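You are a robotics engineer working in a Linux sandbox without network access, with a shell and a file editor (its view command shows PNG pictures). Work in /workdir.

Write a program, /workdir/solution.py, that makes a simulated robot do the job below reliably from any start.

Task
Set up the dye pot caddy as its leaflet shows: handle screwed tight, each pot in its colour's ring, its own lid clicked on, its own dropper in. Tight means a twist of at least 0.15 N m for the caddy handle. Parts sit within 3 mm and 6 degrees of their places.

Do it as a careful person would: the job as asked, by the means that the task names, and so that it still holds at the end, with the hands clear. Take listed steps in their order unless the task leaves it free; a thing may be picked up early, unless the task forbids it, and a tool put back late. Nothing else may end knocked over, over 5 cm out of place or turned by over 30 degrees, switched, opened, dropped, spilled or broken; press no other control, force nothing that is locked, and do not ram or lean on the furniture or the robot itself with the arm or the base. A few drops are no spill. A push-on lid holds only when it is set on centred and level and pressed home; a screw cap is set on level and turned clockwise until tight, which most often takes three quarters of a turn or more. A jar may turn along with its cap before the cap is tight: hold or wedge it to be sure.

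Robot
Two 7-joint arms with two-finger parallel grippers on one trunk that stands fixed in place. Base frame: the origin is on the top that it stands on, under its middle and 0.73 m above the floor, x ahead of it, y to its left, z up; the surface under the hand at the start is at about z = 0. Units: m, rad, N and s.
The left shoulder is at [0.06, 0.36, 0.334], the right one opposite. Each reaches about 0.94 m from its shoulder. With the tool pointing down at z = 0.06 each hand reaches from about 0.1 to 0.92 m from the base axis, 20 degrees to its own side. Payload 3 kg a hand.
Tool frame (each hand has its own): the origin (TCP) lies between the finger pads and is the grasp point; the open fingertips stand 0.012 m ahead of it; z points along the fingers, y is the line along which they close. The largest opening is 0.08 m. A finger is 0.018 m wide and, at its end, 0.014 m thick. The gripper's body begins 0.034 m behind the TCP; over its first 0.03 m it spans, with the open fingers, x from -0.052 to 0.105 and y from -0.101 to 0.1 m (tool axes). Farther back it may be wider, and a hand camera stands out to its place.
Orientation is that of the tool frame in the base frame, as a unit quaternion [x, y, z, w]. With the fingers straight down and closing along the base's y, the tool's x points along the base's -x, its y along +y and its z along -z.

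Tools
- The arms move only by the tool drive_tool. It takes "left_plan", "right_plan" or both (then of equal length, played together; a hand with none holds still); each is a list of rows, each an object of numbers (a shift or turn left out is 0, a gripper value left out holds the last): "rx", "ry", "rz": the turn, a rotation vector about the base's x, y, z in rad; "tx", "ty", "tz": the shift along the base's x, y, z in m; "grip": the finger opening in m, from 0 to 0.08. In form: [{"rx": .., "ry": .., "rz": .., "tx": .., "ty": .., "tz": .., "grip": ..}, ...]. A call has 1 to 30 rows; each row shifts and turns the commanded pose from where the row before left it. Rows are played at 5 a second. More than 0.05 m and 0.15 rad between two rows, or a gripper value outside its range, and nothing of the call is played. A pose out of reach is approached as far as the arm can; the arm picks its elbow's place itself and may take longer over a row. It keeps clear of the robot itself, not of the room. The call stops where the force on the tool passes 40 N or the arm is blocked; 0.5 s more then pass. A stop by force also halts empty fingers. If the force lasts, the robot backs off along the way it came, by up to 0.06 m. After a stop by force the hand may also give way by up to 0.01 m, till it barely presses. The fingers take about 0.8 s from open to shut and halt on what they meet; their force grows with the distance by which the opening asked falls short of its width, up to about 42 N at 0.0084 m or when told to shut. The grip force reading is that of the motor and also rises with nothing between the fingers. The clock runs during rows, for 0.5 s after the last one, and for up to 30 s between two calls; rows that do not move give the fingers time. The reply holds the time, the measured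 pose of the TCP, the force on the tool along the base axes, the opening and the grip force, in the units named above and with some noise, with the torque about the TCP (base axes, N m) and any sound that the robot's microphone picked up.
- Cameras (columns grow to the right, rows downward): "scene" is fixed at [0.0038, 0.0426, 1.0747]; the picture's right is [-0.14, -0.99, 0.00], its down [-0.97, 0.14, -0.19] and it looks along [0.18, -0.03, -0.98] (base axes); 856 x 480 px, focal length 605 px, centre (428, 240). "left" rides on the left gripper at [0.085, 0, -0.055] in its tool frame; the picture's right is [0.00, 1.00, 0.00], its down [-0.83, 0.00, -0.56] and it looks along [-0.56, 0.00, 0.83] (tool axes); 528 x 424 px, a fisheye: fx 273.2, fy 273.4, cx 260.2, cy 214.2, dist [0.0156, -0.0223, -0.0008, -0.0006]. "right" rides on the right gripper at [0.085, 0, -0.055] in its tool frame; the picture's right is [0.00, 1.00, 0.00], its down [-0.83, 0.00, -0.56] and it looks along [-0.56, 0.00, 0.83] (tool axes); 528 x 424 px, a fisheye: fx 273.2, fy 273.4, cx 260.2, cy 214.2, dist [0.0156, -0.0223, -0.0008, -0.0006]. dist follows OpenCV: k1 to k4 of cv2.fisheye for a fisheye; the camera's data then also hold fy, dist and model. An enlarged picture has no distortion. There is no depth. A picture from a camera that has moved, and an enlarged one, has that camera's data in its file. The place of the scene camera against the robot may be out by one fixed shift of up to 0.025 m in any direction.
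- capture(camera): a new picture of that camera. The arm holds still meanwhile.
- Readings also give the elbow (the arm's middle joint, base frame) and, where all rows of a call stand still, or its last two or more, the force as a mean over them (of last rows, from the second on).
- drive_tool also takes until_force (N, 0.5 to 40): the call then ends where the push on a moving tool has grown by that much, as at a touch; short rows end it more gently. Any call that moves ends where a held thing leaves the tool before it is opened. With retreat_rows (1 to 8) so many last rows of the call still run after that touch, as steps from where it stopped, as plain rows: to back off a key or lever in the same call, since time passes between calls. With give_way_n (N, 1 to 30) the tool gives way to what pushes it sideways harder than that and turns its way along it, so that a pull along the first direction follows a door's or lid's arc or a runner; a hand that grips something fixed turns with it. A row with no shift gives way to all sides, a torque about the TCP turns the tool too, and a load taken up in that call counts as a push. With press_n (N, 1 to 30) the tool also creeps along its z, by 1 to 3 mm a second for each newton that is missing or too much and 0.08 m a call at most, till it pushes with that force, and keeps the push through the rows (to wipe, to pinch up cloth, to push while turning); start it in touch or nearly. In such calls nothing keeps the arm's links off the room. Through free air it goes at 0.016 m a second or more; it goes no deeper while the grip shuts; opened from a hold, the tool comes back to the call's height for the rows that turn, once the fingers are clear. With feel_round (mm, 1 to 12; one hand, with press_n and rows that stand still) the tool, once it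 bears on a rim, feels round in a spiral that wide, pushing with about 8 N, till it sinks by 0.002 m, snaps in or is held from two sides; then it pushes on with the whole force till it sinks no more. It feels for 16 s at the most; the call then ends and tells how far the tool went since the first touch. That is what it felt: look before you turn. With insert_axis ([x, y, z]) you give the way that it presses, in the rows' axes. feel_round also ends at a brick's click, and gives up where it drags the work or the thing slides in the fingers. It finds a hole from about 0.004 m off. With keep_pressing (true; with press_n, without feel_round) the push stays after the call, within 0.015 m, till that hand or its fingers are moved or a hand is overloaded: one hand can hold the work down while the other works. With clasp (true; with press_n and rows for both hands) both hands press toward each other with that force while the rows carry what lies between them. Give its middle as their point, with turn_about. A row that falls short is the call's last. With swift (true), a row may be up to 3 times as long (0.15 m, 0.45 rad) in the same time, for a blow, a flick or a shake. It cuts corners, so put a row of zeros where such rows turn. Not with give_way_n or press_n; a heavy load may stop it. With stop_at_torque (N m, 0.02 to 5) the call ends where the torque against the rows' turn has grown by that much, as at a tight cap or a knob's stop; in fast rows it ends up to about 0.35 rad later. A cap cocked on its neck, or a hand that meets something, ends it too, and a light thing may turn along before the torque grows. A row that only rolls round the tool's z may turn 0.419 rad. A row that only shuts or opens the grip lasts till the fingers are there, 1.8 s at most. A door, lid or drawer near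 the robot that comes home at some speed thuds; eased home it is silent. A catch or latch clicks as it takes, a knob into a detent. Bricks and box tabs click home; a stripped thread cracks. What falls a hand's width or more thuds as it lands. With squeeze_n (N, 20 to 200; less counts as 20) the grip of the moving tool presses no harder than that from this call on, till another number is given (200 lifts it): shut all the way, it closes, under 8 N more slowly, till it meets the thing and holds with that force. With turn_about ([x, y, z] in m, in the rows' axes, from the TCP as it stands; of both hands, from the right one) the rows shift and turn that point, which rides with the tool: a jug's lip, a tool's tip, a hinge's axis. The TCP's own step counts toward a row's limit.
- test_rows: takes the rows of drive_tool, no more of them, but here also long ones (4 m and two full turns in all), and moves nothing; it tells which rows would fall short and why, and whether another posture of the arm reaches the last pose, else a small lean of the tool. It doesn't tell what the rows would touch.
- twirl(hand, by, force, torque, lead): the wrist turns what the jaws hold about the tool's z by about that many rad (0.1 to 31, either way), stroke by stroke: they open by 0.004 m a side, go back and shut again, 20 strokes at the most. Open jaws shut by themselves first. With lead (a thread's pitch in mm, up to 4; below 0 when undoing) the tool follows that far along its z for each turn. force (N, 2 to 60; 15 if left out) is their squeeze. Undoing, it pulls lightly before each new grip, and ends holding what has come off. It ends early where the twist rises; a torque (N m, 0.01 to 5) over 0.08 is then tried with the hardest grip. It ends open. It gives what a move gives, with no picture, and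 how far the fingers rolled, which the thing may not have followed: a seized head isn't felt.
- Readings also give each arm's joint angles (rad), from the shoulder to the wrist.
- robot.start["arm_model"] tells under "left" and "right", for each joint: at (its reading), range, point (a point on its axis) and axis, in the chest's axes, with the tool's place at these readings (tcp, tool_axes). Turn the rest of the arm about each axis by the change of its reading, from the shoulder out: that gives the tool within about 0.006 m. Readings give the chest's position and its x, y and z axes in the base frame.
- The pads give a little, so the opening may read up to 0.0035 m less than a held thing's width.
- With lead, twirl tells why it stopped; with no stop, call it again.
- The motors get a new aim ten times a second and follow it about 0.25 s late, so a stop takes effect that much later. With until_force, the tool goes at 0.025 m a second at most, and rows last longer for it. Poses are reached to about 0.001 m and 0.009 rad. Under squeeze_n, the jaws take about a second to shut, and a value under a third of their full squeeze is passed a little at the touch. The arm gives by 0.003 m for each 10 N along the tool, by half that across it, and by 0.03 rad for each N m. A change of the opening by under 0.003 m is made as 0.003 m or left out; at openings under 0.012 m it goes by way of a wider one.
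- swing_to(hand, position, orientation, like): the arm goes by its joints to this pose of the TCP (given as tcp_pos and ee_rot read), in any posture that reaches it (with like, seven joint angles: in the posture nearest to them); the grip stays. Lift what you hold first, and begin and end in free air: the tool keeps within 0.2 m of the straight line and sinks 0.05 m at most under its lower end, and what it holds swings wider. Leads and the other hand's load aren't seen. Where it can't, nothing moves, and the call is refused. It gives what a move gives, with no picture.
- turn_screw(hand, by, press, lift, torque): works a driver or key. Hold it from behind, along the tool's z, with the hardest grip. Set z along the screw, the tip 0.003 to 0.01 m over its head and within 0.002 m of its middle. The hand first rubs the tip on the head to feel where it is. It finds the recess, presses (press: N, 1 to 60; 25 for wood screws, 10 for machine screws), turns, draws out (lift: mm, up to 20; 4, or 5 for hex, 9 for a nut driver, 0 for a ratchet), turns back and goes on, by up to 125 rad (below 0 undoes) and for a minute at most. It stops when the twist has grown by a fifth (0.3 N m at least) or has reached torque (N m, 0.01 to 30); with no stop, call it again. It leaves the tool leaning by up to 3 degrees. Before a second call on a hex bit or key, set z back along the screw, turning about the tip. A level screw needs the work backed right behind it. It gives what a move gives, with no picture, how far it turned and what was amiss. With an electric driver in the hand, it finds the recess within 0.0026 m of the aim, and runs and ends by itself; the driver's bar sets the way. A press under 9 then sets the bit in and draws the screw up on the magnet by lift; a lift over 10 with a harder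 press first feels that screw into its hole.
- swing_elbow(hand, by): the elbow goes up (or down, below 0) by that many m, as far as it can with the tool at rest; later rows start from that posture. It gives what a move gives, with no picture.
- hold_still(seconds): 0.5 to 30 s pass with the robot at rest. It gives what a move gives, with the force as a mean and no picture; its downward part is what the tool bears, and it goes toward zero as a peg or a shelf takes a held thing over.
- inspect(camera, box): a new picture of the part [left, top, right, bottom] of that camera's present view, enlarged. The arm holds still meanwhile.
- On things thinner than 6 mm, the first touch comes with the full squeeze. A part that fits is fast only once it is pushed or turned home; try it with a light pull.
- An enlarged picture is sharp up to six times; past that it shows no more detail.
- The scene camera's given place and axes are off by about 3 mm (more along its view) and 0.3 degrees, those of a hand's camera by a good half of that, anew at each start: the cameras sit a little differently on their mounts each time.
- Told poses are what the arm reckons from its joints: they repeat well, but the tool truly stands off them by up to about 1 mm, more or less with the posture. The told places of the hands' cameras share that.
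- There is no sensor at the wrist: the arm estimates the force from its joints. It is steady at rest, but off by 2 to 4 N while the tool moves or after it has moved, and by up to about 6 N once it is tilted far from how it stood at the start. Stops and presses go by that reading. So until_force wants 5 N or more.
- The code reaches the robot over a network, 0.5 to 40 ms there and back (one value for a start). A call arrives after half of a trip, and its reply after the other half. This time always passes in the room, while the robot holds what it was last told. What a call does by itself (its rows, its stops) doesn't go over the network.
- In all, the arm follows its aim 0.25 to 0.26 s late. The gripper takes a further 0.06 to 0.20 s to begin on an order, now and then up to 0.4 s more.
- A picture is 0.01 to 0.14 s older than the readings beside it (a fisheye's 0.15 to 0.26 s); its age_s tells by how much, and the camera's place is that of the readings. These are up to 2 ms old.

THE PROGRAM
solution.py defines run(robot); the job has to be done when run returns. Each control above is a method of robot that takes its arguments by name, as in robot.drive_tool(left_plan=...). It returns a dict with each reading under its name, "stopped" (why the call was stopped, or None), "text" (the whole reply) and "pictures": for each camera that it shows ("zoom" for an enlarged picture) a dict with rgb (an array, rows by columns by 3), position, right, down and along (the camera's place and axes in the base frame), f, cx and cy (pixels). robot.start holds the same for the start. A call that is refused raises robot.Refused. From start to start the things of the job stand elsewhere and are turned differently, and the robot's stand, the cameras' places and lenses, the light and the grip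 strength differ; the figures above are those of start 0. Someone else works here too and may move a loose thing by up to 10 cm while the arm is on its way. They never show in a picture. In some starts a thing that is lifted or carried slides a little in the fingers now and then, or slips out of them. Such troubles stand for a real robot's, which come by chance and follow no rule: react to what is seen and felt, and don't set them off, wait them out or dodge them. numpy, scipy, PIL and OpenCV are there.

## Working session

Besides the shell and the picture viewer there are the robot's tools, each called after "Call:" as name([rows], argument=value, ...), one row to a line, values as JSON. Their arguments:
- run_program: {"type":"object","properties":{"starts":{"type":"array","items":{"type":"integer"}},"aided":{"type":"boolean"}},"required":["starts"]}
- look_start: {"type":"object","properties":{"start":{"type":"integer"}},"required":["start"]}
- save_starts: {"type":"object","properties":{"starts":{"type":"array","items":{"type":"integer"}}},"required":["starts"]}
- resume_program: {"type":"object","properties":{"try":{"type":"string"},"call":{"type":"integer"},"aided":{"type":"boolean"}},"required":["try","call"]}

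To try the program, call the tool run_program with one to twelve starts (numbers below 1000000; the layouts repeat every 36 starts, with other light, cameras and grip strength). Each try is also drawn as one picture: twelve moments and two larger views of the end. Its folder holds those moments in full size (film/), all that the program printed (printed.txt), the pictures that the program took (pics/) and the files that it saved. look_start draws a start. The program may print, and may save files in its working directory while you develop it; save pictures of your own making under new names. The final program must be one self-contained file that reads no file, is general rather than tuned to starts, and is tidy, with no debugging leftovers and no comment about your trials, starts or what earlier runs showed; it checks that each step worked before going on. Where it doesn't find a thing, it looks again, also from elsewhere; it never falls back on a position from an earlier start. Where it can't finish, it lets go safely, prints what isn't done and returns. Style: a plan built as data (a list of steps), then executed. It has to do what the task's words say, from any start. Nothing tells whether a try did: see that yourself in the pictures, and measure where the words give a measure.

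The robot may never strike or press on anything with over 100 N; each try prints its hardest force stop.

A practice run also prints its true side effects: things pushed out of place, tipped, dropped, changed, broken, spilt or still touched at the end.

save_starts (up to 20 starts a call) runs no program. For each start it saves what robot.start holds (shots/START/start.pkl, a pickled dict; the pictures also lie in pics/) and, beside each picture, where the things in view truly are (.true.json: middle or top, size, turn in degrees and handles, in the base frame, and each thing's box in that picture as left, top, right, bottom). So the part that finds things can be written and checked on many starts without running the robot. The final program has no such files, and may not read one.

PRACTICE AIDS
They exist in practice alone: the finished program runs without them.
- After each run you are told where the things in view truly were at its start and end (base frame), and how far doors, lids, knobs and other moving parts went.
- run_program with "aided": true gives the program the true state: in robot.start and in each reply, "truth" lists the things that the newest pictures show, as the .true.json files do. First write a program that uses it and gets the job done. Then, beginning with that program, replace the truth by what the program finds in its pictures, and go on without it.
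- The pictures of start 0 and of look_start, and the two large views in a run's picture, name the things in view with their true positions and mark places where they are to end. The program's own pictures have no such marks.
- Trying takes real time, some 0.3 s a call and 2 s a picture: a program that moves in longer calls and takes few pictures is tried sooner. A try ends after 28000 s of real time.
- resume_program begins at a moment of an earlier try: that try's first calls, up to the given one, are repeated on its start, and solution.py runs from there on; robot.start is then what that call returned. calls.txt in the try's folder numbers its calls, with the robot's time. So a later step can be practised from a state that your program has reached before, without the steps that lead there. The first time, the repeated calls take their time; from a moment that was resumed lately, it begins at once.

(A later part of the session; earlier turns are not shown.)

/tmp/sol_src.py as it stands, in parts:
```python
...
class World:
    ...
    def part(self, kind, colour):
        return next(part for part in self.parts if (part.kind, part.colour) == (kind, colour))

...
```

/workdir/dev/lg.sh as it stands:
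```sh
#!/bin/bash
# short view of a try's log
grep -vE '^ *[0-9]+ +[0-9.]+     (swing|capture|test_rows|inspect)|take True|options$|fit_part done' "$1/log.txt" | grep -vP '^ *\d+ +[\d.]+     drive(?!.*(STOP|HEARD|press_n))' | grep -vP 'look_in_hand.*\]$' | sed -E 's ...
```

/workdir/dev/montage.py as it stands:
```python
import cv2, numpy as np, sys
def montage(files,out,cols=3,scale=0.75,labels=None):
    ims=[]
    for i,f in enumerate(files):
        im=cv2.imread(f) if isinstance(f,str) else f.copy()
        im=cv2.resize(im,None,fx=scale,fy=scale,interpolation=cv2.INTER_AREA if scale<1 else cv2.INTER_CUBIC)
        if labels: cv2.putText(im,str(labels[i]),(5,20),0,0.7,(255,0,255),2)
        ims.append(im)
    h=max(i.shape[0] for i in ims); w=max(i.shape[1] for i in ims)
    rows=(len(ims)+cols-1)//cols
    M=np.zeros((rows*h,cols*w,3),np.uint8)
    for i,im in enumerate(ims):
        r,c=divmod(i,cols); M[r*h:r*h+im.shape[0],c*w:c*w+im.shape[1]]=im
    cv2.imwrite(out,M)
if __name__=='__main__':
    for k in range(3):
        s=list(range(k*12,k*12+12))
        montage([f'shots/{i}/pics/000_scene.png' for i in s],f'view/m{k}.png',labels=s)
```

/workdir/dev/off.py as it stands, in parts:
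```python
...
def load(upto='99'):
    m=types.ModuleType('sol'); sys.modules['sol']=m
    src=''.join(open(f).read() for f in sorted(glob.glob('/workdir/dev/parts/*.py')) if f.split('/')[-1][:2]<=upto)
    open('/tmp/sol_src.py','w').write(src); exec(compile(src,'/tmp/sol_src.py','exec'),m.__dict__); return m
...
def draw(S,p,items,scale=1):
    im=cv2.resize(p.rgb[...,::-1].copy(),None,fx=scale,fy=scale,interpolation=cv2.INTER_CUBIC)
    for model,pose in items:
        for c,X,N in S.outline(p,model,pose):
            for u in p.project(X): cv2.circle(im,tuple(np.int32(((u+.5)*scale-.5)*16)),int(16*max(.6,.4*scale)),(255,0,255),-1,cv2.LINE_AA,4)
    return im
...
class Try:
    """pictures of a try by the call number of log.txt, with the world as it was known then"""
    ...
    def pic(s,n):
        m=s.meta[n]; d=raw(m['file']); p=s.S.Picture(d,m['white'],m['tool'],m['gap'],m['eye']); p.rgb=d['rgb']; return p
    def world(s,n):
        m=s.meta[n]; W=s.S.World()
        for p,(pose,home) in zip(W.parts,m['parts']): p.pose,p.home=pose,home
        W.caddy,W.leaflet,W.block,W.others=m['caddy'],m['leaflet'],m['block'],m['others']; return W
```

View /workdir/view/a.png

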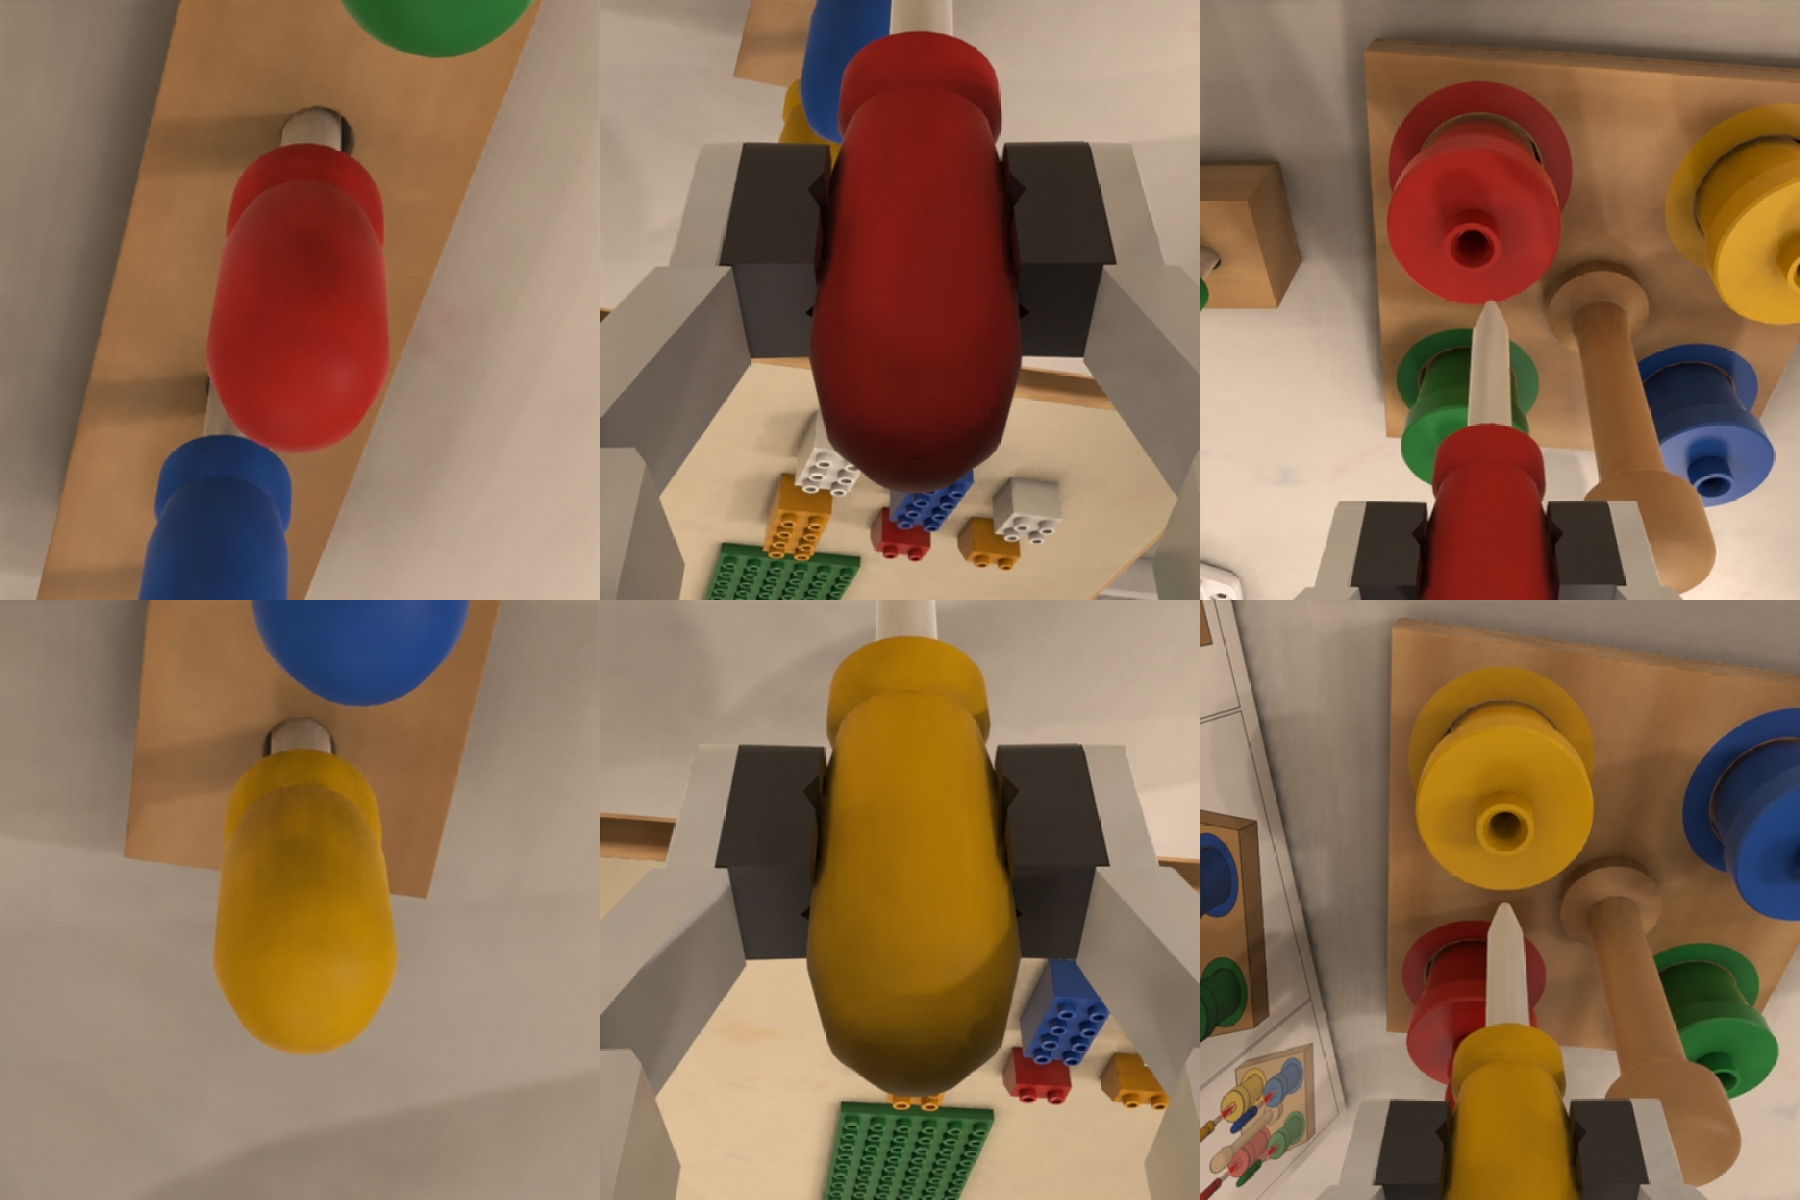

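```bash
cd /workdir; dev/lg.sh runs/021_start10 200 | awk '$1>30 && $1<200' | cut -c1-200 | head -70; echo ....; dev/lg.sh runs/021_start10 200 | awk '$1>390 && $1<430' | cut -c1-220
```

```text
 31 35.0 survey handle:[0.428 0.016]L red pot:[ 0.231 -0.131] yellow pot:[0.535 0.445] green pot:[ 0.075 -0.186] blue pot:[0.328 0.355] red lid:[0.25 0.499] yellow lid:[ 0.5 -0.191] green lid:[0.059 0
 31 35.0 fit_part ========== handle
 34 58.5 take_stance right yaw -88 tilt -0 roll 30 cost 5.10 q [ 0.55 0.31 0.32 2.4 -1.47 0.47 -2.55] 
 35 58.5 look_at handle moved 2.5 mm ERR(mm) [-2.7 -1.9 1.5] tilt 92 yaw 92.0 score 0.88 0.42
 43 70.3 look_in_hand [-79.5056 1.3092 4.2563] axis [ 0.9993 -0.0168 0.0338] ERR(mm) [ 0.7 -3.3 -1.3] tilt 91 yaw 16.0 score 0.44 0.47
 43 70.3 put_down [ 0.3627 -0.2469 0.0239]
 45 74.1 take_stance right yaw 47 tilt 0 roll 30 cost 1.52 q [ 0.16 -0.25 0.16 2.72 0.58 1.02 -0.91] 
 48 75.2 look_in_hand [-78.5322 1.2176 4.2766] axis [ 0.9994 -0.0168 0.0302] ERR(mm) [ 1.5 2.2 -0.4] tilt 91 yaw 149.0 score 0.62 0.68
 50 79.5 drive r [-0.0001 0.0006 -0.0175 0.0009 -0.0021 -0.0009] {'until_force': 7} -> p [ 0.3546 -0.1908 0.0242] F [-2. -0. 1.] gap 0.0209 STOP7 force on the tool changed by as much as was asked; the
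 78 128.0 take_stance left yaw 47 tilt -25 roll 15 cost 3.28 q [ 1.61 0.94 -0.61 1.43 0.17 1.3 1.81] 
 81 129.1 look_at TROUBLE the handle is not where it was score 0.40 0.22
 81 129.1 take TROUBLE the handle is not where it was
 81 129.1 fit_part TROUBLE the handle is not where it was
 81 129.1 recover !!!!!!
 111 163.1 survey handle:[ 0.342 -0.166]L red pot:[ 0.231 -0.131] yellow pot:[0.535 0.445] green pot:[ 0.076 -0.186] blue pot:[0.328 0.355] red lid:[0.25 0.499] yellow lid:[ 0.5 -0.191] green lid:[0.0
 111 163.1 fit_part ========== handle
 111 163.1 take_stance TROUBLE no posture of the arms reaches it
 111 163.1 take TROUBLE no posture of the arms reaches it
 111 163.1 fit_part TROUBLE no posture of the arms reaches it
 111 163.1 recover !!!!!!
 137 208.7 survey handle:[ 0.342 -0.166]L red pot:[ 0.231 -0.131] yellow pot:[0.535 0.446] green pot:[ 0.075 -0.185] blue pot:[0.328 0.355] red lid:[0.25 0.499] yellow lid:[ 0.5 -0.191] green lid:[0.0
 137 208.7 fit_part ========== handle
 137 208.7 take_stance TROUBLE no posture of the arms reaches it
 137 208.7 take TROUBLE no posture of the arms reaches it
 137 208.7 fit_part TROUBLE no posture of the arms reaches it
 137 208.7 recover !!!!!!
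 163 253.4 survey handle:[ 0.342 -0.166]L red pot:[ 0.231 -0.131] yellow pot:[0.535 0.446] green pot:[ 0.076 -0.186] blue pot:[0.328 0.355] red lid:[0.25 0.499] yellow lid:[ 0.5 -0.191] green lid:[0.0
 163 253.4 fit_part ========== handle
 170 286.0 take_stance left yaw -130 tilt 12 roll -15 cost 1.49 q [ 1.01 0.68 0.09 1.65 -0.17 1.14 -1.1 ] 
 171 286.0 look_at handle moved 1.2 mm ERR(mm) [0.3 0.1 1. ] tilt 92 yaw 140.0 score 0.91 0.45
 178 296.5 look_in_hand [50.1996 -0.6705 8.8718] axis [-0.9852 0.0107 -0.1709] ERR(mm) [ 0.8 -0.1 1.7] tilt 92 yaw 140.0 score 0.88 0.88
 178 296.5 put_down [ 0.4029 -0.1286 0.0231]
 180 297.6 take_stance left yaw -130 tilt 12 roll -15 cost 0.18 q [ 1.01 0.6 0.17 1.53 -0.17 1.35 -1.06] 
 183 298.7 look_in_hand [50.6153 -0.8071 8.4276] axis [-0.9857 0.0106 -0.1679] ERR(mm) [1.4 0.6 2. ] tilt 92 yaw 140.0 score 0.91 0.92
 188 306.9 drive l [-0.0005 -0.0002 -0.0172 -0.0015 -0.0011 0.0008] {'until_force': 7} -> p [ 0.3701 -0.1681 0.0222] F [1. 2. 2.] gap 0.0218 STOP5 force on the tool changed by as much as was asked; th
 193 319.5 take_stance left yaw 50 tilt -25 roll 0 cost 3.58 q [ 0.31 1.17 1.19 1.66 -1.36 1.58 -3.56] 
 196 320.6 look_at handle moved 4.6 mm ERR(mm) [-0.6 -0.9 1. ] tilt 92 yaw 140.0 score 0.91 0.48
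....
 392 626.3 take TROUBLE the fingers did not close on the red lid
 392 626.3 fit_part TROUBLE the fingers did not close on the red lid
 392 626.3 recover !!!!!!
 421 660.0 survey handle:HOME red pot:HOME yellow pot:HOME green pot:HOME blue pot:HOME red lid:[0.203 0.527] yellow lid:[ 0.5 -0.191] green lid:[0.059 0.237] blue lid:[ 0.243 -0.041] red dropper:[0.4
 421 660.0 fit_part ========== red lid
 426 677.0 take_stance left yaw 60 tilt 20 roll 0 cost 4.21 q [ 1.03 0.7 -1.67 2.9 0.95 1.05 -0.54] 
 427 677.0 look_at red lid moved 0.4 mm ERR(mm) [1.2 1.2 0.2] tilt 0 yaw -168.0 score 0.97
```

```bash
cd /workdir; dev/lg.sh runs/021_start4 200 | awk '$1>195 && $1<310' | cut -c1-200 | head -70
```

```text
 196 298.3 look_in_hand [-5.9542 0.006 44.9732] axis [ 0.1757 0.0016 -0.9844] ERR(mm) [-2.1 -0.5 0.6] tilt 0 yaw -135.0 score 0.90 0.89
 196 298.3 look_at_place [ 0.2694 -0.101 0.0077] caddy [ 0.2043 -0.0584 -0.0003] 101.8 ERR(mm) [ 1.3 4.6 -0.3] tilt 0 yaw 106.0 score 0.92
 201 306.4 drive r [ 0.0003 0.0005 -0.0287 -0.0027 0.0034 0.002 ] {'until_force': 7} -> p [ 0.2711 -0.1009 0.0541] F [1. 0. 3.] gap 0.0504 STOP8 force on the tool changed by as much as was asked; the 
 201 306.4 seat True height 1.1 mm, off [-0.1548 -0.1378] 
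 203 309.5 fit_part ========== blue pot
 206 316.4 take_stance right yaw -210 tilt 10 roll 0 cost 1.15 q [ 0.88 0.79 -0. 1.45 -0.22 0.89 -1.6 ] 
 209 317.4 look_at blue pot moved 3.4 mm ERR(mm) [-0.3 -2.1 0.6] tilt 0 yaw -83.0 score 0.63
 214 325.8 look_in_hand [-7.3973 1.0962 44.8281] axis [ 0.1721 -0.0063 -0.9851] ERR(mm) [ 1.2 -1.5 1. ] tilt 0 yaw -83.0 score 0.86 0.72
 217 329.3 take_stance right yaw -258 tilt 10 roll -0 cost 0.52 q [ 0.95 -0.09 0.2 2.54 -0.12 0.83 -0.54] 
 220 330.3 look_in_hand [-5.3326 1.3638 40.6631] axis [ 0.1964 -0.007 -0.9805] ERR(mm) [-1.1 -4.1 6.1] tilt 0 yaw -131.0 score 0.64 0.81
 220 330.3 look_at_place [0.2404 0.0031 0.0077] caddy [ 0.1978 -0.062 -0.0003] 101.8 ERR(mm) [-5.2 1. -0.3] tilt 0 yaw 106.0 score 0.90
 223 335.8 drive r [ 0.0001 0.0001 -0.0288 0.001 0.0001 0.0024] {'until_force': 7} -> p [0.2407 0.0054 0.0554] F [ 2. -1. 1.] gap 0.0497 STOP7 force on the tool changed by as much as was asked; the co
 224 337.5 drive r [0 0 0 0 0 0] {'press_n': 7, '} -> p [0.2412 0.0056 0.0554] F [ 0. -6. 9.] gap 0.0497 
 225 354.2 drive r [0 0 0 0 0 0] {'press_n': 7, ', 'feel_round': 5} -> p [ 0.2412 -0.0029 0.0536] F [-0. 1. 9.] gap 0.0495 
 225 354.2 seat False height 4.9 mm, off [-0.0801 -8.6475] 
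 229 358.3 take_stance right yaw -258 tilt 11 roll -0 cost 1.01 q [ 0.89 -0.09 0.27 2.54 -0.13 0.85 -0.52] 
 232 359.4 look_in_hand [-5.7297 1.5387 40.3509] axis [ 0.1973 -0.0083 -0.9803] ERR(mm) [-0.8 -3.3 4.7] tilt 1 yaw -130.0 score 0.76 0.78
 232 359.4 look_at_place [ 0.2405 -0.0032 0.0078] caddy [ 0.1979 -0.0683 -0.0002] 101.8 ERR(mm) [-4.1 -0.3 -0.2] tilt 0 yaw 105.0 score 0.89
 235 364.9 drive r [ 0.0002 0.0002 -0.0288 -0.0055 0.0006 -0.0005] {'until_force': 7} -> p [ 0.2414 -0.0012 0.0536] F [ 1. -2. 2.] gap 0.0495 STOP7 force on the tool changed by as much as was asked; t
 236 366.6 drive r [0 0 0 0 0 0] {'press_n': 7, '} -> p [ 0.2415 -0.0011 0.0536] F [ 1. -2. 5.] gap 0.0495 
 237 383.3 drive r [0 0 0 0 0 0] {'press_n': 7, ', 'feel_round': 5} -> p [ 0.2395 -0.0035 0.0531] F [-4. -1. 12.] gap 0.0495 
 237 383.3 seat False height 4.6 mm, off [-1.4256 -2.6163] 
 238 385.0 fit_part TROUBLE the blue pot does not go home
 238 385.0 recover !!!!!!
 239 386.8 put_down [0.34 0.34 0. ]
 241 391.3 take_stance right yaw -150 tilt 11 roll -0 cost 0.31 q [ 1.14 0.68 0.1 1.48 -0.25 0.84 -2.3 ] 
 242 391.3 look_in_hand [-6.2999 1.588 39.996 ] axis [ 0.1951 -0.0087 -0.9807] ERR(mm) [ 2.1 -0.5 4.1] tilt 1 yaw -21.0 score 0.73 0.72
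 244 395.0 drive r [ 0.0006 -0. -0.0172 0.001 0.0013 -0.0001] {'until_force': 7} -> p [0.3371 0.3406 0.0449] F [2. 0. 2.] gap 0.0494 STOP5 force on the tool changed by as much as was asked; the comman
 245 396.3 drive r [ 0.0009 -0.0003 -0.0094 0.001 0.0013 -0. ] {'until_force': 9} -> p [0.339 0.3419 0.0447] F [ 2. -1. 2.] gap 0.0494 STOP4 force on the tool changed by as much as was asked; the comm
 276 431.9 survey handle:HOME red pot:HOME yellow pot:HOME green pot:HOME blue pot:[0.338 0.343] red lid:[ 0.408 -0.07 ] yellow lid:[ 0.432 -0.293] green lid:[0.215 0.187] blue lid:[ 0.349 -0.517] red
 276 431.9 fit_part ========== blue pot
 279 446.2 take_stance left yaw 0 tilt 10 roll 0 cost 1.60 q [ 0.18 -0.23 -0.14 2.95 -0.04 0.6 0.08] 
 280 446.2 look_at blue pot moved 1.3 mm ERR(mm) [-1.4 0.9 0.4] tilt 0 yaw -21.0 score 0.74
 286 456.2 look_in_hand [-6.0444 -0.1952 43.9456] axis [ 0.1653 0.0028 -0.9862] ERR(mm) [-1.3 -0.4 1.7] tilt 0 yaw -22.0 score 0.93 0.93
 288 458.4 take_stance left yaw 15 tilt 10 roll 0 cost 0.73 q [ 0.68 -0.18 0.37 2.65 0.34 0.74 1.05] 
 291 459.4 look_in_hand [-6.1234 -0.1585 44.5413] axis [ 0.1642 0.002 -0.9864] ERR(mm) [-1.5 -0.3 1.5] tilt 0 yaw -7.0 score 0.80 0.85
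 291 459.4 look_at_place [ 0.2382 -0.0016 0.0073] caddy [ 0.199 -0.0688 -0.0007] 104.7 ERR(mm) [-1. 1.2 -0.7] tilt 0 yaw 105.0 score 0.82
 293 463.6 drive l [ 0. 0.0002 -0.0287 -0.0069 -0.0013 0.0008] {'until_force': 7} -> p [ 0.2387 -0.0019 0.0539] F [-2. 1. -1.] gap 0.0501 STOP8 force on the tool changed by as much as was asked; the c
 293 463.6 seat True height 1.7 mm, off [-0.5608 -0.588 ] 
 295 466.6 fit_part ========== red lid
 299 475.7 take_stance left yaw -128 tilt -10 roll 0 cost 0.76 q [ 0.54 0.39 0.32 2.23 0.1 0.5 -1.48] 
 302 476.7 look_at red lid moved 1.4 mm ERR(mm) [-0.9 -0.1 0.6] tilt 0 yaw -93.0 score 0.94
 307 485.1 look_in_hand [ 4.7452 -0.2641 24.8026] axis [-0.1774 0.0038 -0.9841] ERR(mm) [0.1 1. 1.4] tilt 0 yaw -93.0 score 0.95 0.95
 309 488.3 take_stance left yaw -263 tilt -10 roll 0 cost 0.24 q [ 1.03 0.16 0.35 2.22 -0.08 0.95 -3.15] 
```

```bash
cd /workdir; awk '$1>=378 && $1<=394' runs/021_start10/log.txt | cut -c1-230; echo; awk '$1>=425 && $1<=500' runs/021_start10/log.txt | cut -c1-230 | grep -v survey | head -60; cat runs/021_start10/printed.txt | head -40
```

```text
 378  603.7     drive r [ 0.      0.0001 -0.0289  0.0058  0.0013 -0.0011] {'until_force': 7} -> p [0.2242 0.0884 0.0547] F [-1.  0.  3.] gap 0.05 STOP: stopped in row 8 (right hand): the force on the tool changed by as much as was
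 378  603.7 seat True height 0.2 mm, off [ 0.2365 -0.8734] 
 379  605.1     drive r [0 0 0 0 0 0]  -> p [0.2242 0.0883 0.0546] F [-1.  1.  2.] gap 0.074   
 380  606.8     drive r [0.     0.0001 0.0801 0.     0.     0.    ]  -> p [0.224  0.0892 0.1348] F [-1.  0.  2.] gap 0.074   
 380  606.8 fit_part done cpu 2.4
 380  606.8 fit_part ========== red lid
 380  606.8 take red lid 77 options
 381  611.3     swing r dq 0.03  -> p [ 0.6067 -0.4252  0.4409] F [-0.  0.  1.] gap 0.074   
 382  613.1     swing r dq 0.04  -> p [ 0.2056 -0.8697  0.4964] F [-2. -1.  2.] gap 0.074   
 383  615.2     drive l [0 0 0 0 0 0]  -> p [0.2071 0.8696 0.497 ] F [2. 2. 1.] gap 0.0396   
 384  617.8     swing l dq 0.01  -> p [0.2723 0.5157 0.1024] F [1. 1. 2.] gap 0.0396   
 385  617.8     test_rows l  
 385  617.8 take_stance left yaw 38 tilt 20 roll 0 cost 2.19 q [-0.04 -0.16 -0.65  2.92 -0.15  0.71  0.13] 
 387  618.8     capture l  
 388  618.8     inspect l {'box': [199, 136, 319, 256]} 
 388  618.8 look_at red lid moved 0.6 mm ERR(mm) [0.5 1.3 0.4] tilt 0 yaw -169.0  score 0.97
 389  620.5     drive l [-0.011  -0.0076 -0.034  -0.0013 -0.0018 -0.0008]  -> p [0.2609 0.5082 0.0683] F [2. 2. 3.] gap 0.0396   
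 390  623.7     drive l [-0.0114 -0.0089 -0.0411 -0.0031 -0.0024 -0.0005] {'until_force': 9} -> p [0.2497 0.4996 0.0272] F [0. 2. 3.] gap 0.0396   
 391  625.0     drive l [0 0 0 0 0 0] {'squeeze_n': 30} -> p [0.2497 0.4996 0.0271] F [0. 2. 3.] gap 0.0   
 392  626.3     drive l [0 0 0 0 0 0]  -> p [0.2497 0.4996 0.0271] F [0. 2. 3.] gap 0.04   
 392  626.3 take TROUBLE the fingers did not close on the red lid
 392  626.3 fit_part TROUBLE the fingers did not close on the red lid
 392  626.3 recover !!!!!!
 393  628.0     drive l [0.   0.   0.08 0.   0.   0.  ]  -> p [0.2496 0.4994 0.1075] F [1. 1. 1.] gap 0.04   
 394  629.4     drive l [0 0 0 0 0 0]  -> p [0.2496 0.4994 0.1075] F [1. 1. 1.] gap 0.0799   

 425  677.0     swing l dq 0.01  -> p [0.2168 0.5507 0.1018] F [1. 0. 3.] gap 0.04   
 426  677.0     test_rows l  
 426  677.0 take_stance left yaw 60 tilt 20 roll 0 cost 4.21 q [ 1.03  0.7  -1.67  2.9   0.95  1.05 -0.54] 
 427  677.0     inspect l {'box': [199, 136, 319, 256]} 
 427  677.0 look_at red lid moved 0.4 mm ERR(mm) [1.2 1.2 0.2] tilt 0 yaw -168.0  score 0.97
 428  678.7     drive l [-0.006  -0.0104 -0.0334 -0.0015  0.0069 -0.0018]  -> p [0.2111 0.5401 0.0688] F [1. 1. 3.] gap 0.04   
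 429  682.0     drive l [-0.0079 -0.0129 -0.0417  0.0031 -0.009  -0.0008] {'until_force': 9} -> p [0.2026 0.5271 0.027 ] F [1. 2. 4.] gap 0.04   
 430  683.3     drive l [0 0 0 0 0 0] {'squeeze_n': 30} -> p [0.2026 0.5272 0.0269] F [0. 1. 4.] gap 0.0171   
 431  685.1     drive l [ 0.0143  0.0237  0.0754  0.0031  0.0027 -0.0016]  -> p [0.217  0.5502 0.1021] F [-0.  1.  0.] gap 0.0171   
 432  685.1     inspect l {'box': [175, 208, 338, 371]} 
 432  685.1 look_in_hand [-9.5545 -0.1084 25.0118] axis [ 0.3415  0.0041 -0.9399]
 432  685.1 look_in_hand [-8.9913  0.3372 24.1073] axis [ 0.3446  0.0027 -0.9387] ERR(mm) [0.7 0.6 1.4] tilt 0 yaw -168.0  score 0.98 0.98
 432  685.1 take True 
 433  686.6     swing l dq 0.03  -> p [0.2522 0.4584 0.0882] F [-1.  2.  2.] gap 0.0171   
 434  686.6    REFUSED swing_to was refused: it found no way there; nothing moved
 435  691.0     swing l dq 0.00  -> p [0.3484 0.2264 0.1953] F [-0.  1.  0.] gap 0.0171   
 436  691.0     test_rows l  
 436  691.0 take_stance left yaw 7 tilt 20 roll 0 cost 0.43 q [-0.04 -0.31  0.42  2.73  0.32  1.05  0.25] 
 438  692.0     capture l  
 439  692.0     inspect l {'box': [129, 109, 386, 366]} 
 439  692.0 look_in_hand [-8.9913  0.3372 24.1073] axis [ 0.3446  0.0027 -0.9387]
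 439  692.0 look_in_hand [-8.2161  0.4951 23.7544] axis [ 0.3456  0.0022 -0.9384] ERR(mm) [-0.2 -0.2  2.1] tilt 0 yaw 139.0  score 0.95 0.95
 439  692.0 look_at_place [0.306  0.2204 0.0573] caddy [0.2645 0.1537 0.0003] -75.7 ERR(mm) [ 0.5 -1.3  0.3] tilt 0 yaw -76.0  score 0.84
 440  693.7     drive l [-0.0417 -0.0064 -0.     -0.0013  0.0025 -0.    ]  -> p [0.3069 0.2198 0.1949] F [2. 1. 2.] gap 0.0171   
 441  695.7     drive l [-0.0003  0.0001 -0.0954 -0.0013  0.0025 -0.    ]  -> p [0.3058 0.2198 0.0997] F [1. 1. 3.] gap 0.0171   
 442  697.0     drive l [ 0.0008  0.0001 -0.0002  0.0017 -0.0036  0.0035]  -> p [0.3067 0.2203 0.0996] F [-0.  1.  2.] gap 0.0171   
 443  698.4     drive l [-0.0001 -0.0004 -0.0221  0.0017 -0.0036  0.0035] {'until_force': 7} -> p [0.3071 0.2201 0.0912] F [2. 1. 2.] gap 0.0173 STOP: stopped in row 4 (left hand): the force on the tool changed by as much as was a
 444  700.1     drive l [0 0 0 0 0 0] {'press_n': 18, 'insert_axis': [0, 0, -1]} -> p [0.3076 0.2197 0.0845] F [-1.  3. 16.] gap 0.0171  HEARD snap 
 444  700.1 seat True height 2.0 mm, off [ 1.0569 -0.0686] 
 445  701.3     drive l [0.     0.     0.0042 0.     0.     0.    ]  -> p [0.3071 0.2197 0.0848] F [0. 2. 2.] gap 0.0171   
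 446  702.4     drive l [0 0 0 0 0 0]  -> p [0.3071 0.2197 0.0847] F [-0.  1.  2.] gap 0.0401   
 447  704.1     drive l [0.     0.     0.0801 0.     0.     0.    ]  -> p [0.3065 0.2194 0.1645] F [0. 1. 1.] gap 0.0401   
 447  704.1 fit_part done cpu 2.4
 447  704.1 fit_part ========== yellow lid
 447  704.1 take yellow lid 1191 options
 448  709.1     swing l dq 0.04  -> p [ 0.4148 -0.1936  0.3397] F [-1.  2.  2.] gap 0.0401   
 449  710.5     swing l dq 0.01  -> p [ 0.4949 -0.1789  0.1062] F [1. 1. 3.] gap 0.0401   
 450  710.5     test_rows l  
 450  710.5 take_stance left yaw -67 tilt -10 roll 0 cost 0.78 q [ 0.78  0.66  0.11  1.77 -0.03  0.54 -0.29] 
 452  711.5     capture l  
 453  711.5     inspect l {'box': [199, 119, 319, 239]} 
 453  711.5 look_at yellow lid moved 0.6 mm ERR(mm) [-0.3  0.8  1.9] tilt 0 yaw -17.0  score 0.95
 454  713.2     drive l [ 0.003  -0.0052 -0.0353  0.0027  0.0018 -0.0016]  -> p [ 0.498  -0.1838  0.0711] F [0. 2. 4.] gap 0.0401   
 455  716.6     drive l [ 0.0027 -0.0074 -0.0433 -0.0034 -0.0038 -0.0013] {'until_force': 9} -> p [ 0.5007 -0.1911  0.0281] F [-0.  2.  3.] gap 0.0401   
 456  717.9     drive l [0 0 0 0 0 0] {'squeeze_n': 30} -> p [ 0.5007 -0.1912  0.0282] F [-0.  2.  4.] gap 0.0171   
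 457  719.6     drive l [-0.0053  0.0128  0.0784  0.0008  0.0034  0.0054]  -> p [ 0.4947 -0.1784  0.1058] F [2. 2. 1.] gap 0.0171   
 458  719.6     inspect l {'box': [171, 183, 346, 358]} 
 458  719.6 look_in_hand [ 4.4949 -0.0758 25.8146] axis [-0.1756  0.0029 -0.9845]
 458  719.6 look_in_hand [ 5.1397 -0.1287 26.0044] axis [-0.1748  0.0032 -0.9846] ERR(mm) [0.4 1.1 1.3] tilt 0 yaw -16.0  score 0.98 0.98
 458  719.6 take True 
 459  721.1     swing l dq 0.03  -> p [ 0.4159 -0.111   0.1369] F [2. 1. 3.] gap 0.0169   
 460  724.5     swing l dq 0.01  -> p [0.3304 0.1139 0.195 ] F [ 2. -0.  0.] gap 0.0169   
 461  724.5     test_rows l  
 461  724.5 take_stance left yaw -174 tilt -10 roll 0 cost 0.20 q [ 0.5  -0.26  0.2   2.72  0.25  0.81 -2.52] 
 463  725.5     capture l  
 464  725.5     inspect l {'box': [123, 60, 393, 330]} 
 464  725.5 look_in_hand [ 5.1397 -0.1287 26.0044] axis [-0.1748  0.0032 -0.9846]
 464  725.5 look_in_hand [ 5.0262 -0.2415 25.8671] axis [-0.1733  0.0037 -0.9849] ERR(mm) [2.  0.  1.6] tilt 0 yaw -122.0  score 0.88 0.88
 464  725.5 look_at_place [0.3307 0.1138 0.0574] caddy [0.265  0.1541 0.0004] -75.7 ERR(mm) [ 1.  -0.9  0.4] tilt 0 yaw -76.0  score 0.79
 465  727.6     drive l [-0.0004 -0.0002 -0.0941 -0.0016 -0.0005  0.    ]  -> p [0.3306 0.1137 0.1005] F [1. 1. 4.] gap 0.0171   
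stand the handle on its stud: the handle is not where it was
stand the handle on its stud: no posture of the arms reaches it
stand the handle on its stud: no posture of the arms reaches it
click the red lid on: the fingers did not close on the red lid
click the green lid on: no posture of the arms reaches it
click the green lid on: the green lid cannot be taken so that it fits its place
click the green lid on: the green lid cannot be taken so that it fits its place
click the green lid on: the green lid cannot be taken so that it fits its place
click the green lid on: the green lid cannot be taken so that it fits its place
put the red dropper in: the red dropper does not go home
put the yellow dropper in: the yellow dropper does not go home
put the blue dropper in: the blue dropper does not go home
NOT DONE: click the green lid on
NOT DONE: put the green dropper in
```

```bash
cd /workdir; cat > /tmp/v2.py <<'E'
import sys; sys.path.insert(0,'/workdir/dev')
from off import *
S=load()
t=Try(S,'021_start4')
ims=[]
for n in (209,214,220,232,286,291):
    p=t.pic(n); m=t.meta[n]; W=t.world(n); part=W.part('pot','blue')
    pose=part.pose if part.pose is not None else m['tool']@m['in_hand']
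    ims.append(cv2.resize(draw(S,p,[(part.model,pose)]),(600,600)))
cv2.imwrite('view/a.png',np.vstack([np.hstack(ims[:3]),np.hstack(ims[3:])]))
E
python /tmp/v2.py
```

```text
(no output)
```

View /workdir/view/a.png

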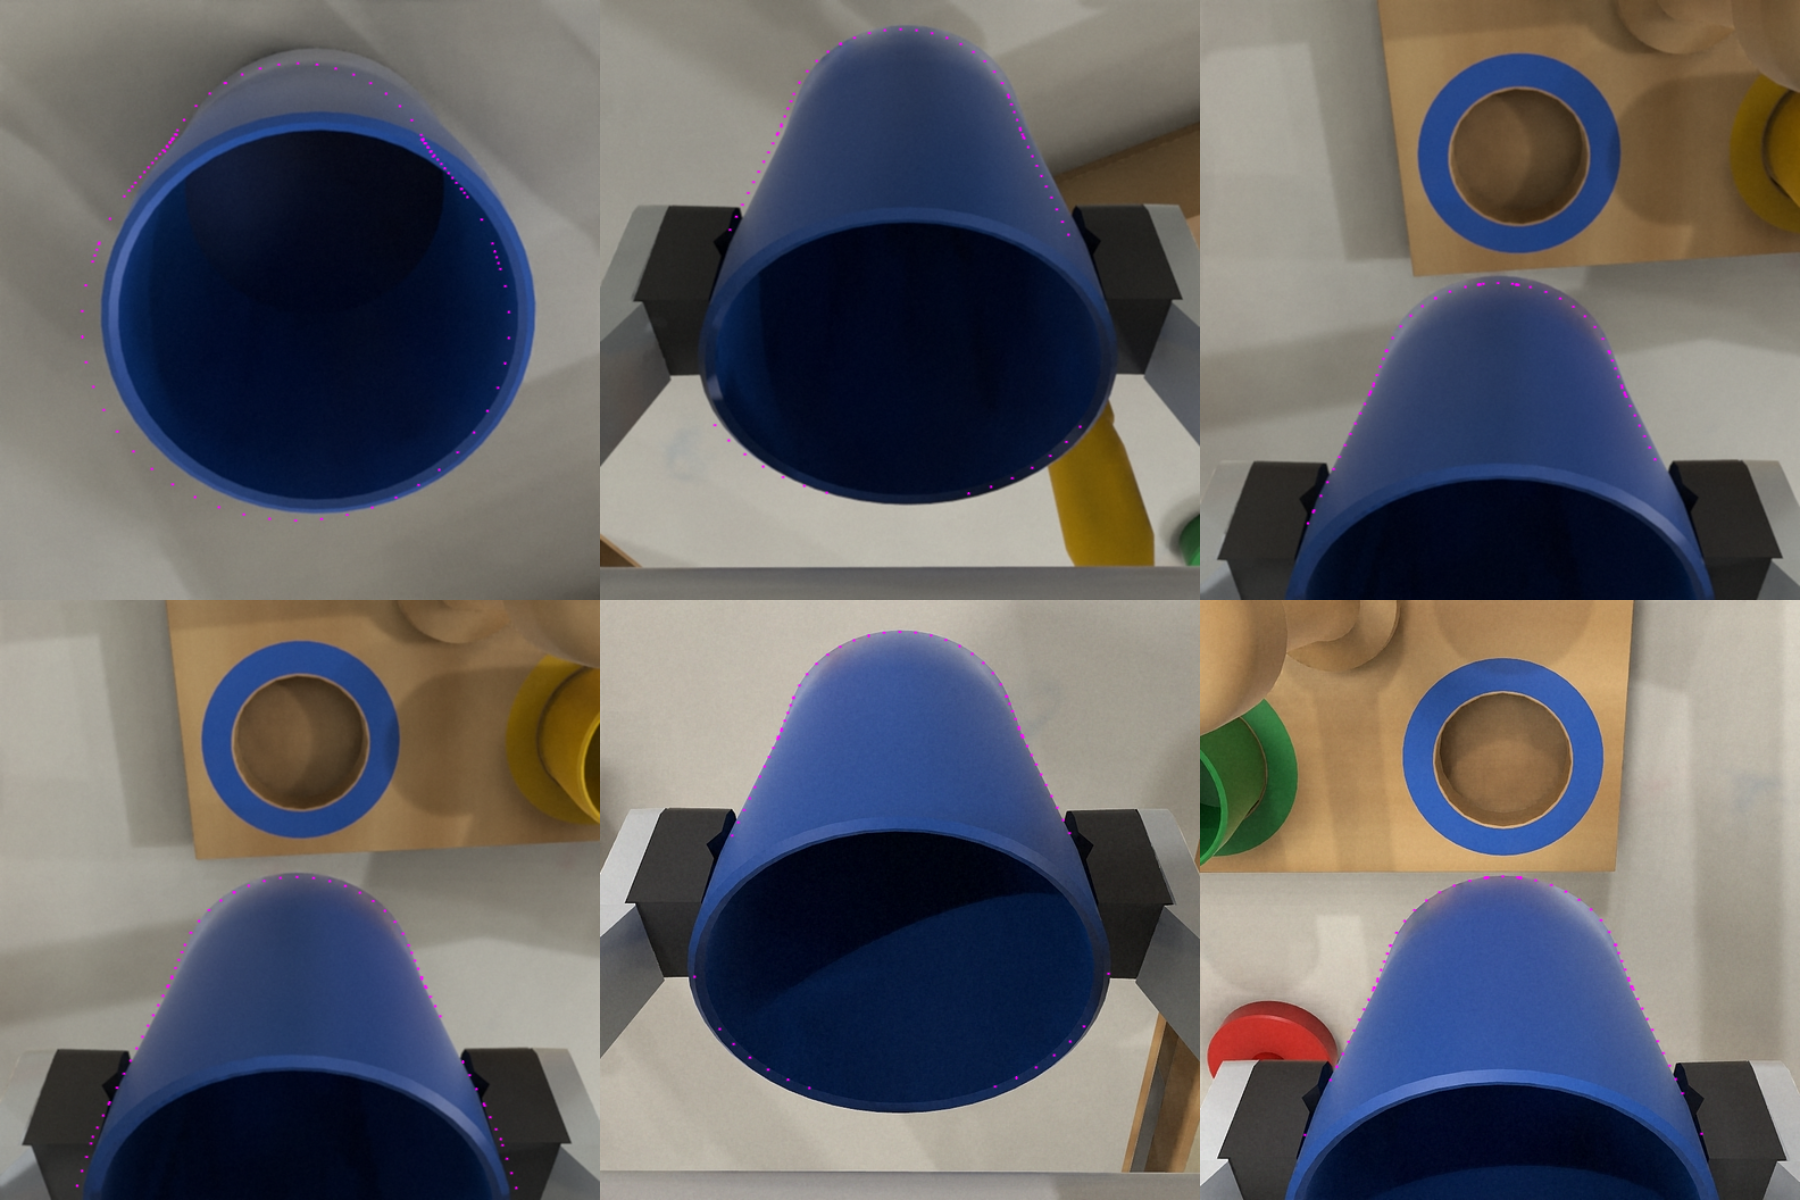

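```bash
cd /workdir; awk '$1>=468 && $1<=500' runs/021_start10/log.txt | cut -c1-420 | grep -v -e survey -e capture | head -24; echo; awk '$1>=40 && $1<=57' runs/021_start3/log.txt | cut -c1-260; echo; awk '$1>=345 && $1<=350' runs/021_start3/log.txt | cut -c1-460
```

```text
 468  732.4     drive l [0.     0.     0.0055 0.     0.     0.    ]  -> p [0.332  0.1138 0.0854] F [3. 2. 5.] gap 0.0169   
 469  733.7     drive l [0 0 0 0 0 0]  -> p [0.3317 0.1139 0.085 ] F [2. 1. 2.] gap 0.04   
 470  735.4     drive l [ 0.0003 -0.0001  0.0804  0.      0.      0.    ]  -> p [0.3311 0.1134 0.1655] F [1. 0. 1.] gap 0.04   
 470  735.4 fit_part done cpu 3.0
 470  735.4 fit_part ========== green lid
 470  735.4 take green lid 1 options
 470  735.4 take_stance TROUBLE no posture of the arms reaches it
 470  735.4 take TROUBLE no posture of the arms reaches it
 470  735.4 fit_part TROUBLE no posture of the arms reaches it
 470  735.4 recover !!!!!!
 471  742.5     drive l [0.     0.     0.0295 0.     0.     0.    ]  -> p [0.3313 0.1139 0.1948] F [2. 2. 0.] gap 0.04   
 472  743.9     drive l [0 0 0 0 0 0]  -> p [0.3313 0.1139 0.1947] F [2. 2. 0.] gap 0.0799   
 473  747.6     swing l dq 0.01  -> p [0.3996 0.5397 0.3197] F [ 2. -0.  2.] gap 0.0799   
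 476  750.4     swing l dq 0.04  -> p [0.4802 0.3392 0.3302] F [1. 1. 0.] gap 0.0799   
 479  753.1     swing l dq 0.06  -> p [0.4403 0.0396 0.3497] F [1. 2. 1.] gap 0.0799   
 482  755.4     swing l dq 0.04  -> p [0.2994 0.0998 0.3298] F [2. 0. 1.] gap 0.0799   
 485  758.5     swing l dq 0.02  -> p [0.4898 0.5219 0.4997] F [0. 2. 2.] gap 0.0799   
 486  760.1     swing l dq 0.03  -> p [0.2064 0.8695 0.497 ] F [3. 2. 1.] gap 0.0799   
 487  763.1     swing r dq 0.00  -> p [ 0.4001 -0.5401  0.3202] F [-2.  0.  1.] gap 0.0799   
 490  765.9     swing r dq 0.03  -> p [ 0.4799 -0.3401  0.33  ] F [-0. -1.  2.] gap 0.0799   
 493  768.6     swing r dq 0.07  -> p [ 0.4398 -0.0405  0.3506] F [-0. -0.  1.] gap 0.0799   
 496  771.7     swing r dq 0.03  -> p [ 0.3003 -0.1005  0.3305] F [-1. -0.  2.] gap 0.0799   
 498  772.7 fit_part ========== green lid
 498  772.7 fit_part TROUBLE the green lid cannot be taken so that it fits its place

  40   63.0     drive r [ 0.0472 -0.0143  0.0631 -0.0034  0.0005 -0.0042]  -> p [ 0.4134 -0.4436  0.0873] F [-2.  1. -1.] gap 0.0208   
  41   63.0     inspect r {'box': [72, 44, 452, 424]} 
  41   63.0 look_in_hand [66.5844  0.6151 50.7084] axis [-0.8392 -0.0074 -0.5438]
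  41   63.0 look_in_hand [69.7528  0.9647 47.4819] axis [-0.8496 -0.0084 -0.5273] ERR(mm) [0.9 0.5 1.9] tilt 92 yaw 13.0  score 0.86 0.95
  41   63.0 take True 
  41   63.0 put_down [0.44 0.44 0.  ]
  42   66.5     swing r dq 0.03  -> p [ 0.4561 -0.0619  0.5088] F [-1. -2. -2.] gap 0.0205   
  43   69.6     swing r dq 0.02  -> p [0.4373 0.4379 0.1952] F [ 0. -1. -1.] gap 0.0205   
  44   69.6     test_rows r  
  44   69.6 take_stance right yaw 38 tilt -58 roll -0 cost 0.90 q [ 1.53  1.14 -0.68  1.16 -0.45  0.15  1.23] 
  46   70.7     capture r  
  47   70.7     inspect r {'box': [73, 44, 453, 424]} 
  47   70.7 look_in_hand [69.7528  0.9647 47.4819] axis [-0.8496 -0.0084 -0.5273]
  47   70.7 look_in_hand [70.4126  0.8332 45.406 ] axis [-0.8537 -0.0081 -0.5207] ERR(mm) [-3.1 -1.9  1.2] tilt 0 yaw -157.0  score 0.76 0.77
  48   72.8     drive r [ 0.0009  0.0008 -0.0992  0.0034 -0.0105 -0.    ]  -> p [0.4377 0.4383 0.0955] F [ 1. -1. -0.] gap 0.0205   
  49   74.1     drive r [ 0.0007  0.0003  0.0003  0.0017  0.006  -0.0025]  -> p [0.4387 0.4387 0.0963] F [-0. -1. -0.] gap 0.0205   
  50   75.5     drive r [-0.0003 -0.0001 -0.0175 -0.004   0.0004 -0.0026] {'until_force': 7} -> p [0.4387 0.4389 0.0896] F [-1. -2.  0.] gap 0.0205 STOP: stopped in row 5 (right hand): the force on the tool changed by as much as was asked; the commanded pose n
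  51   76.7     drive r [-0.0003 -0.0003 -0.0108 -0.0071  0.0011 -0.    ] {'until_force': 9} -> p [0.4382 0.4392 0.0899] F [-1. -2. -0.] gap 0.0205 STOP: stopped in row 3 (right hand): the force on the tool changed by as much as was asked; the commanded pose n
  52   77.9     drive r [0 0 0 0 0 0]  -> p [0.4389 0.4384 0.0897] F [-1. -2. -1.] gap 0.0377   
  53   80.0     drive r [-0.055  -0.0404  0.0422  0.      0.      0.    ]  -> p [0.3843 0.3981 0.1319] F [ 0. -1.  1.] gap 0.0377   
  53   80.0 take handle 698 options
  54   84.1     swing r dq 0.02  -> p [0.4953 0.3037 0.4623] F [-1. -0. -1.] gap 0.0377   
  55   86.2     swing r dq 0.25  -> p [ 0.7297 -0.2042  0.7493] F [ 0. -1. -1.] gap 0.0377 STOP: stopped (right hand): the force on the tool passed its limit at 40 N (the readings are from after the stop); the commanded pose is now the measured one  
  55   86.2 take_stance TROUBLE stopped (right hand): the force on the tool passed its limit at 40 N (the readings are from after the stop); the commanded pose is now the measured one
  55   86.2 take TROUBLE stopped (right hand): the force on the tool passed its limit at 40 N (the readings are from after the stop); the commanded pose is now the measured one
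  55   86.2 fit_part TROUBLE stopped (right hand): the force on the tool passed its limit at 40 N (the readings are from after the stop); the commanded pose is now the measured one
  55   86.2 recover !!!!!!
  56   87.7     drive r [0 0 0 0 0 0]  -> p [ 0.7273 -0.2067  0.7494] F [-10. -10.  -4.] gap 0.078   
  57   89.2     swing r dq 0.05  -> p [ 0.6532 -0.2427  0.6128] F [ 1. -1. -2.] gap 0.0801   

 345  514.9     drive l [0.   0.   0.08 0.   0.   0.  ]  -> p [ 0.2081 -0.3644  0.1825] F [ 1.  2. -4.] gap 0.0403   
 346  516.3     drive l [0 0 0 0 0 0]  -> p [ 0.2081 -0.3643  0.1824] F [ 1.  2. -4.] gap 0.0801   
 347  518.6     swing l dq 0.03  -> p [ 0.42   -0.1675  0.3583] F [ 2.  0. -1.] gap 0.0801   
 348  521.1     swing l dq 0.02  -> p [0.3994 0.5409 0.3205] F [ 2.  1. -2.] gap 0.0801   
 350  522.1     capture l  
```

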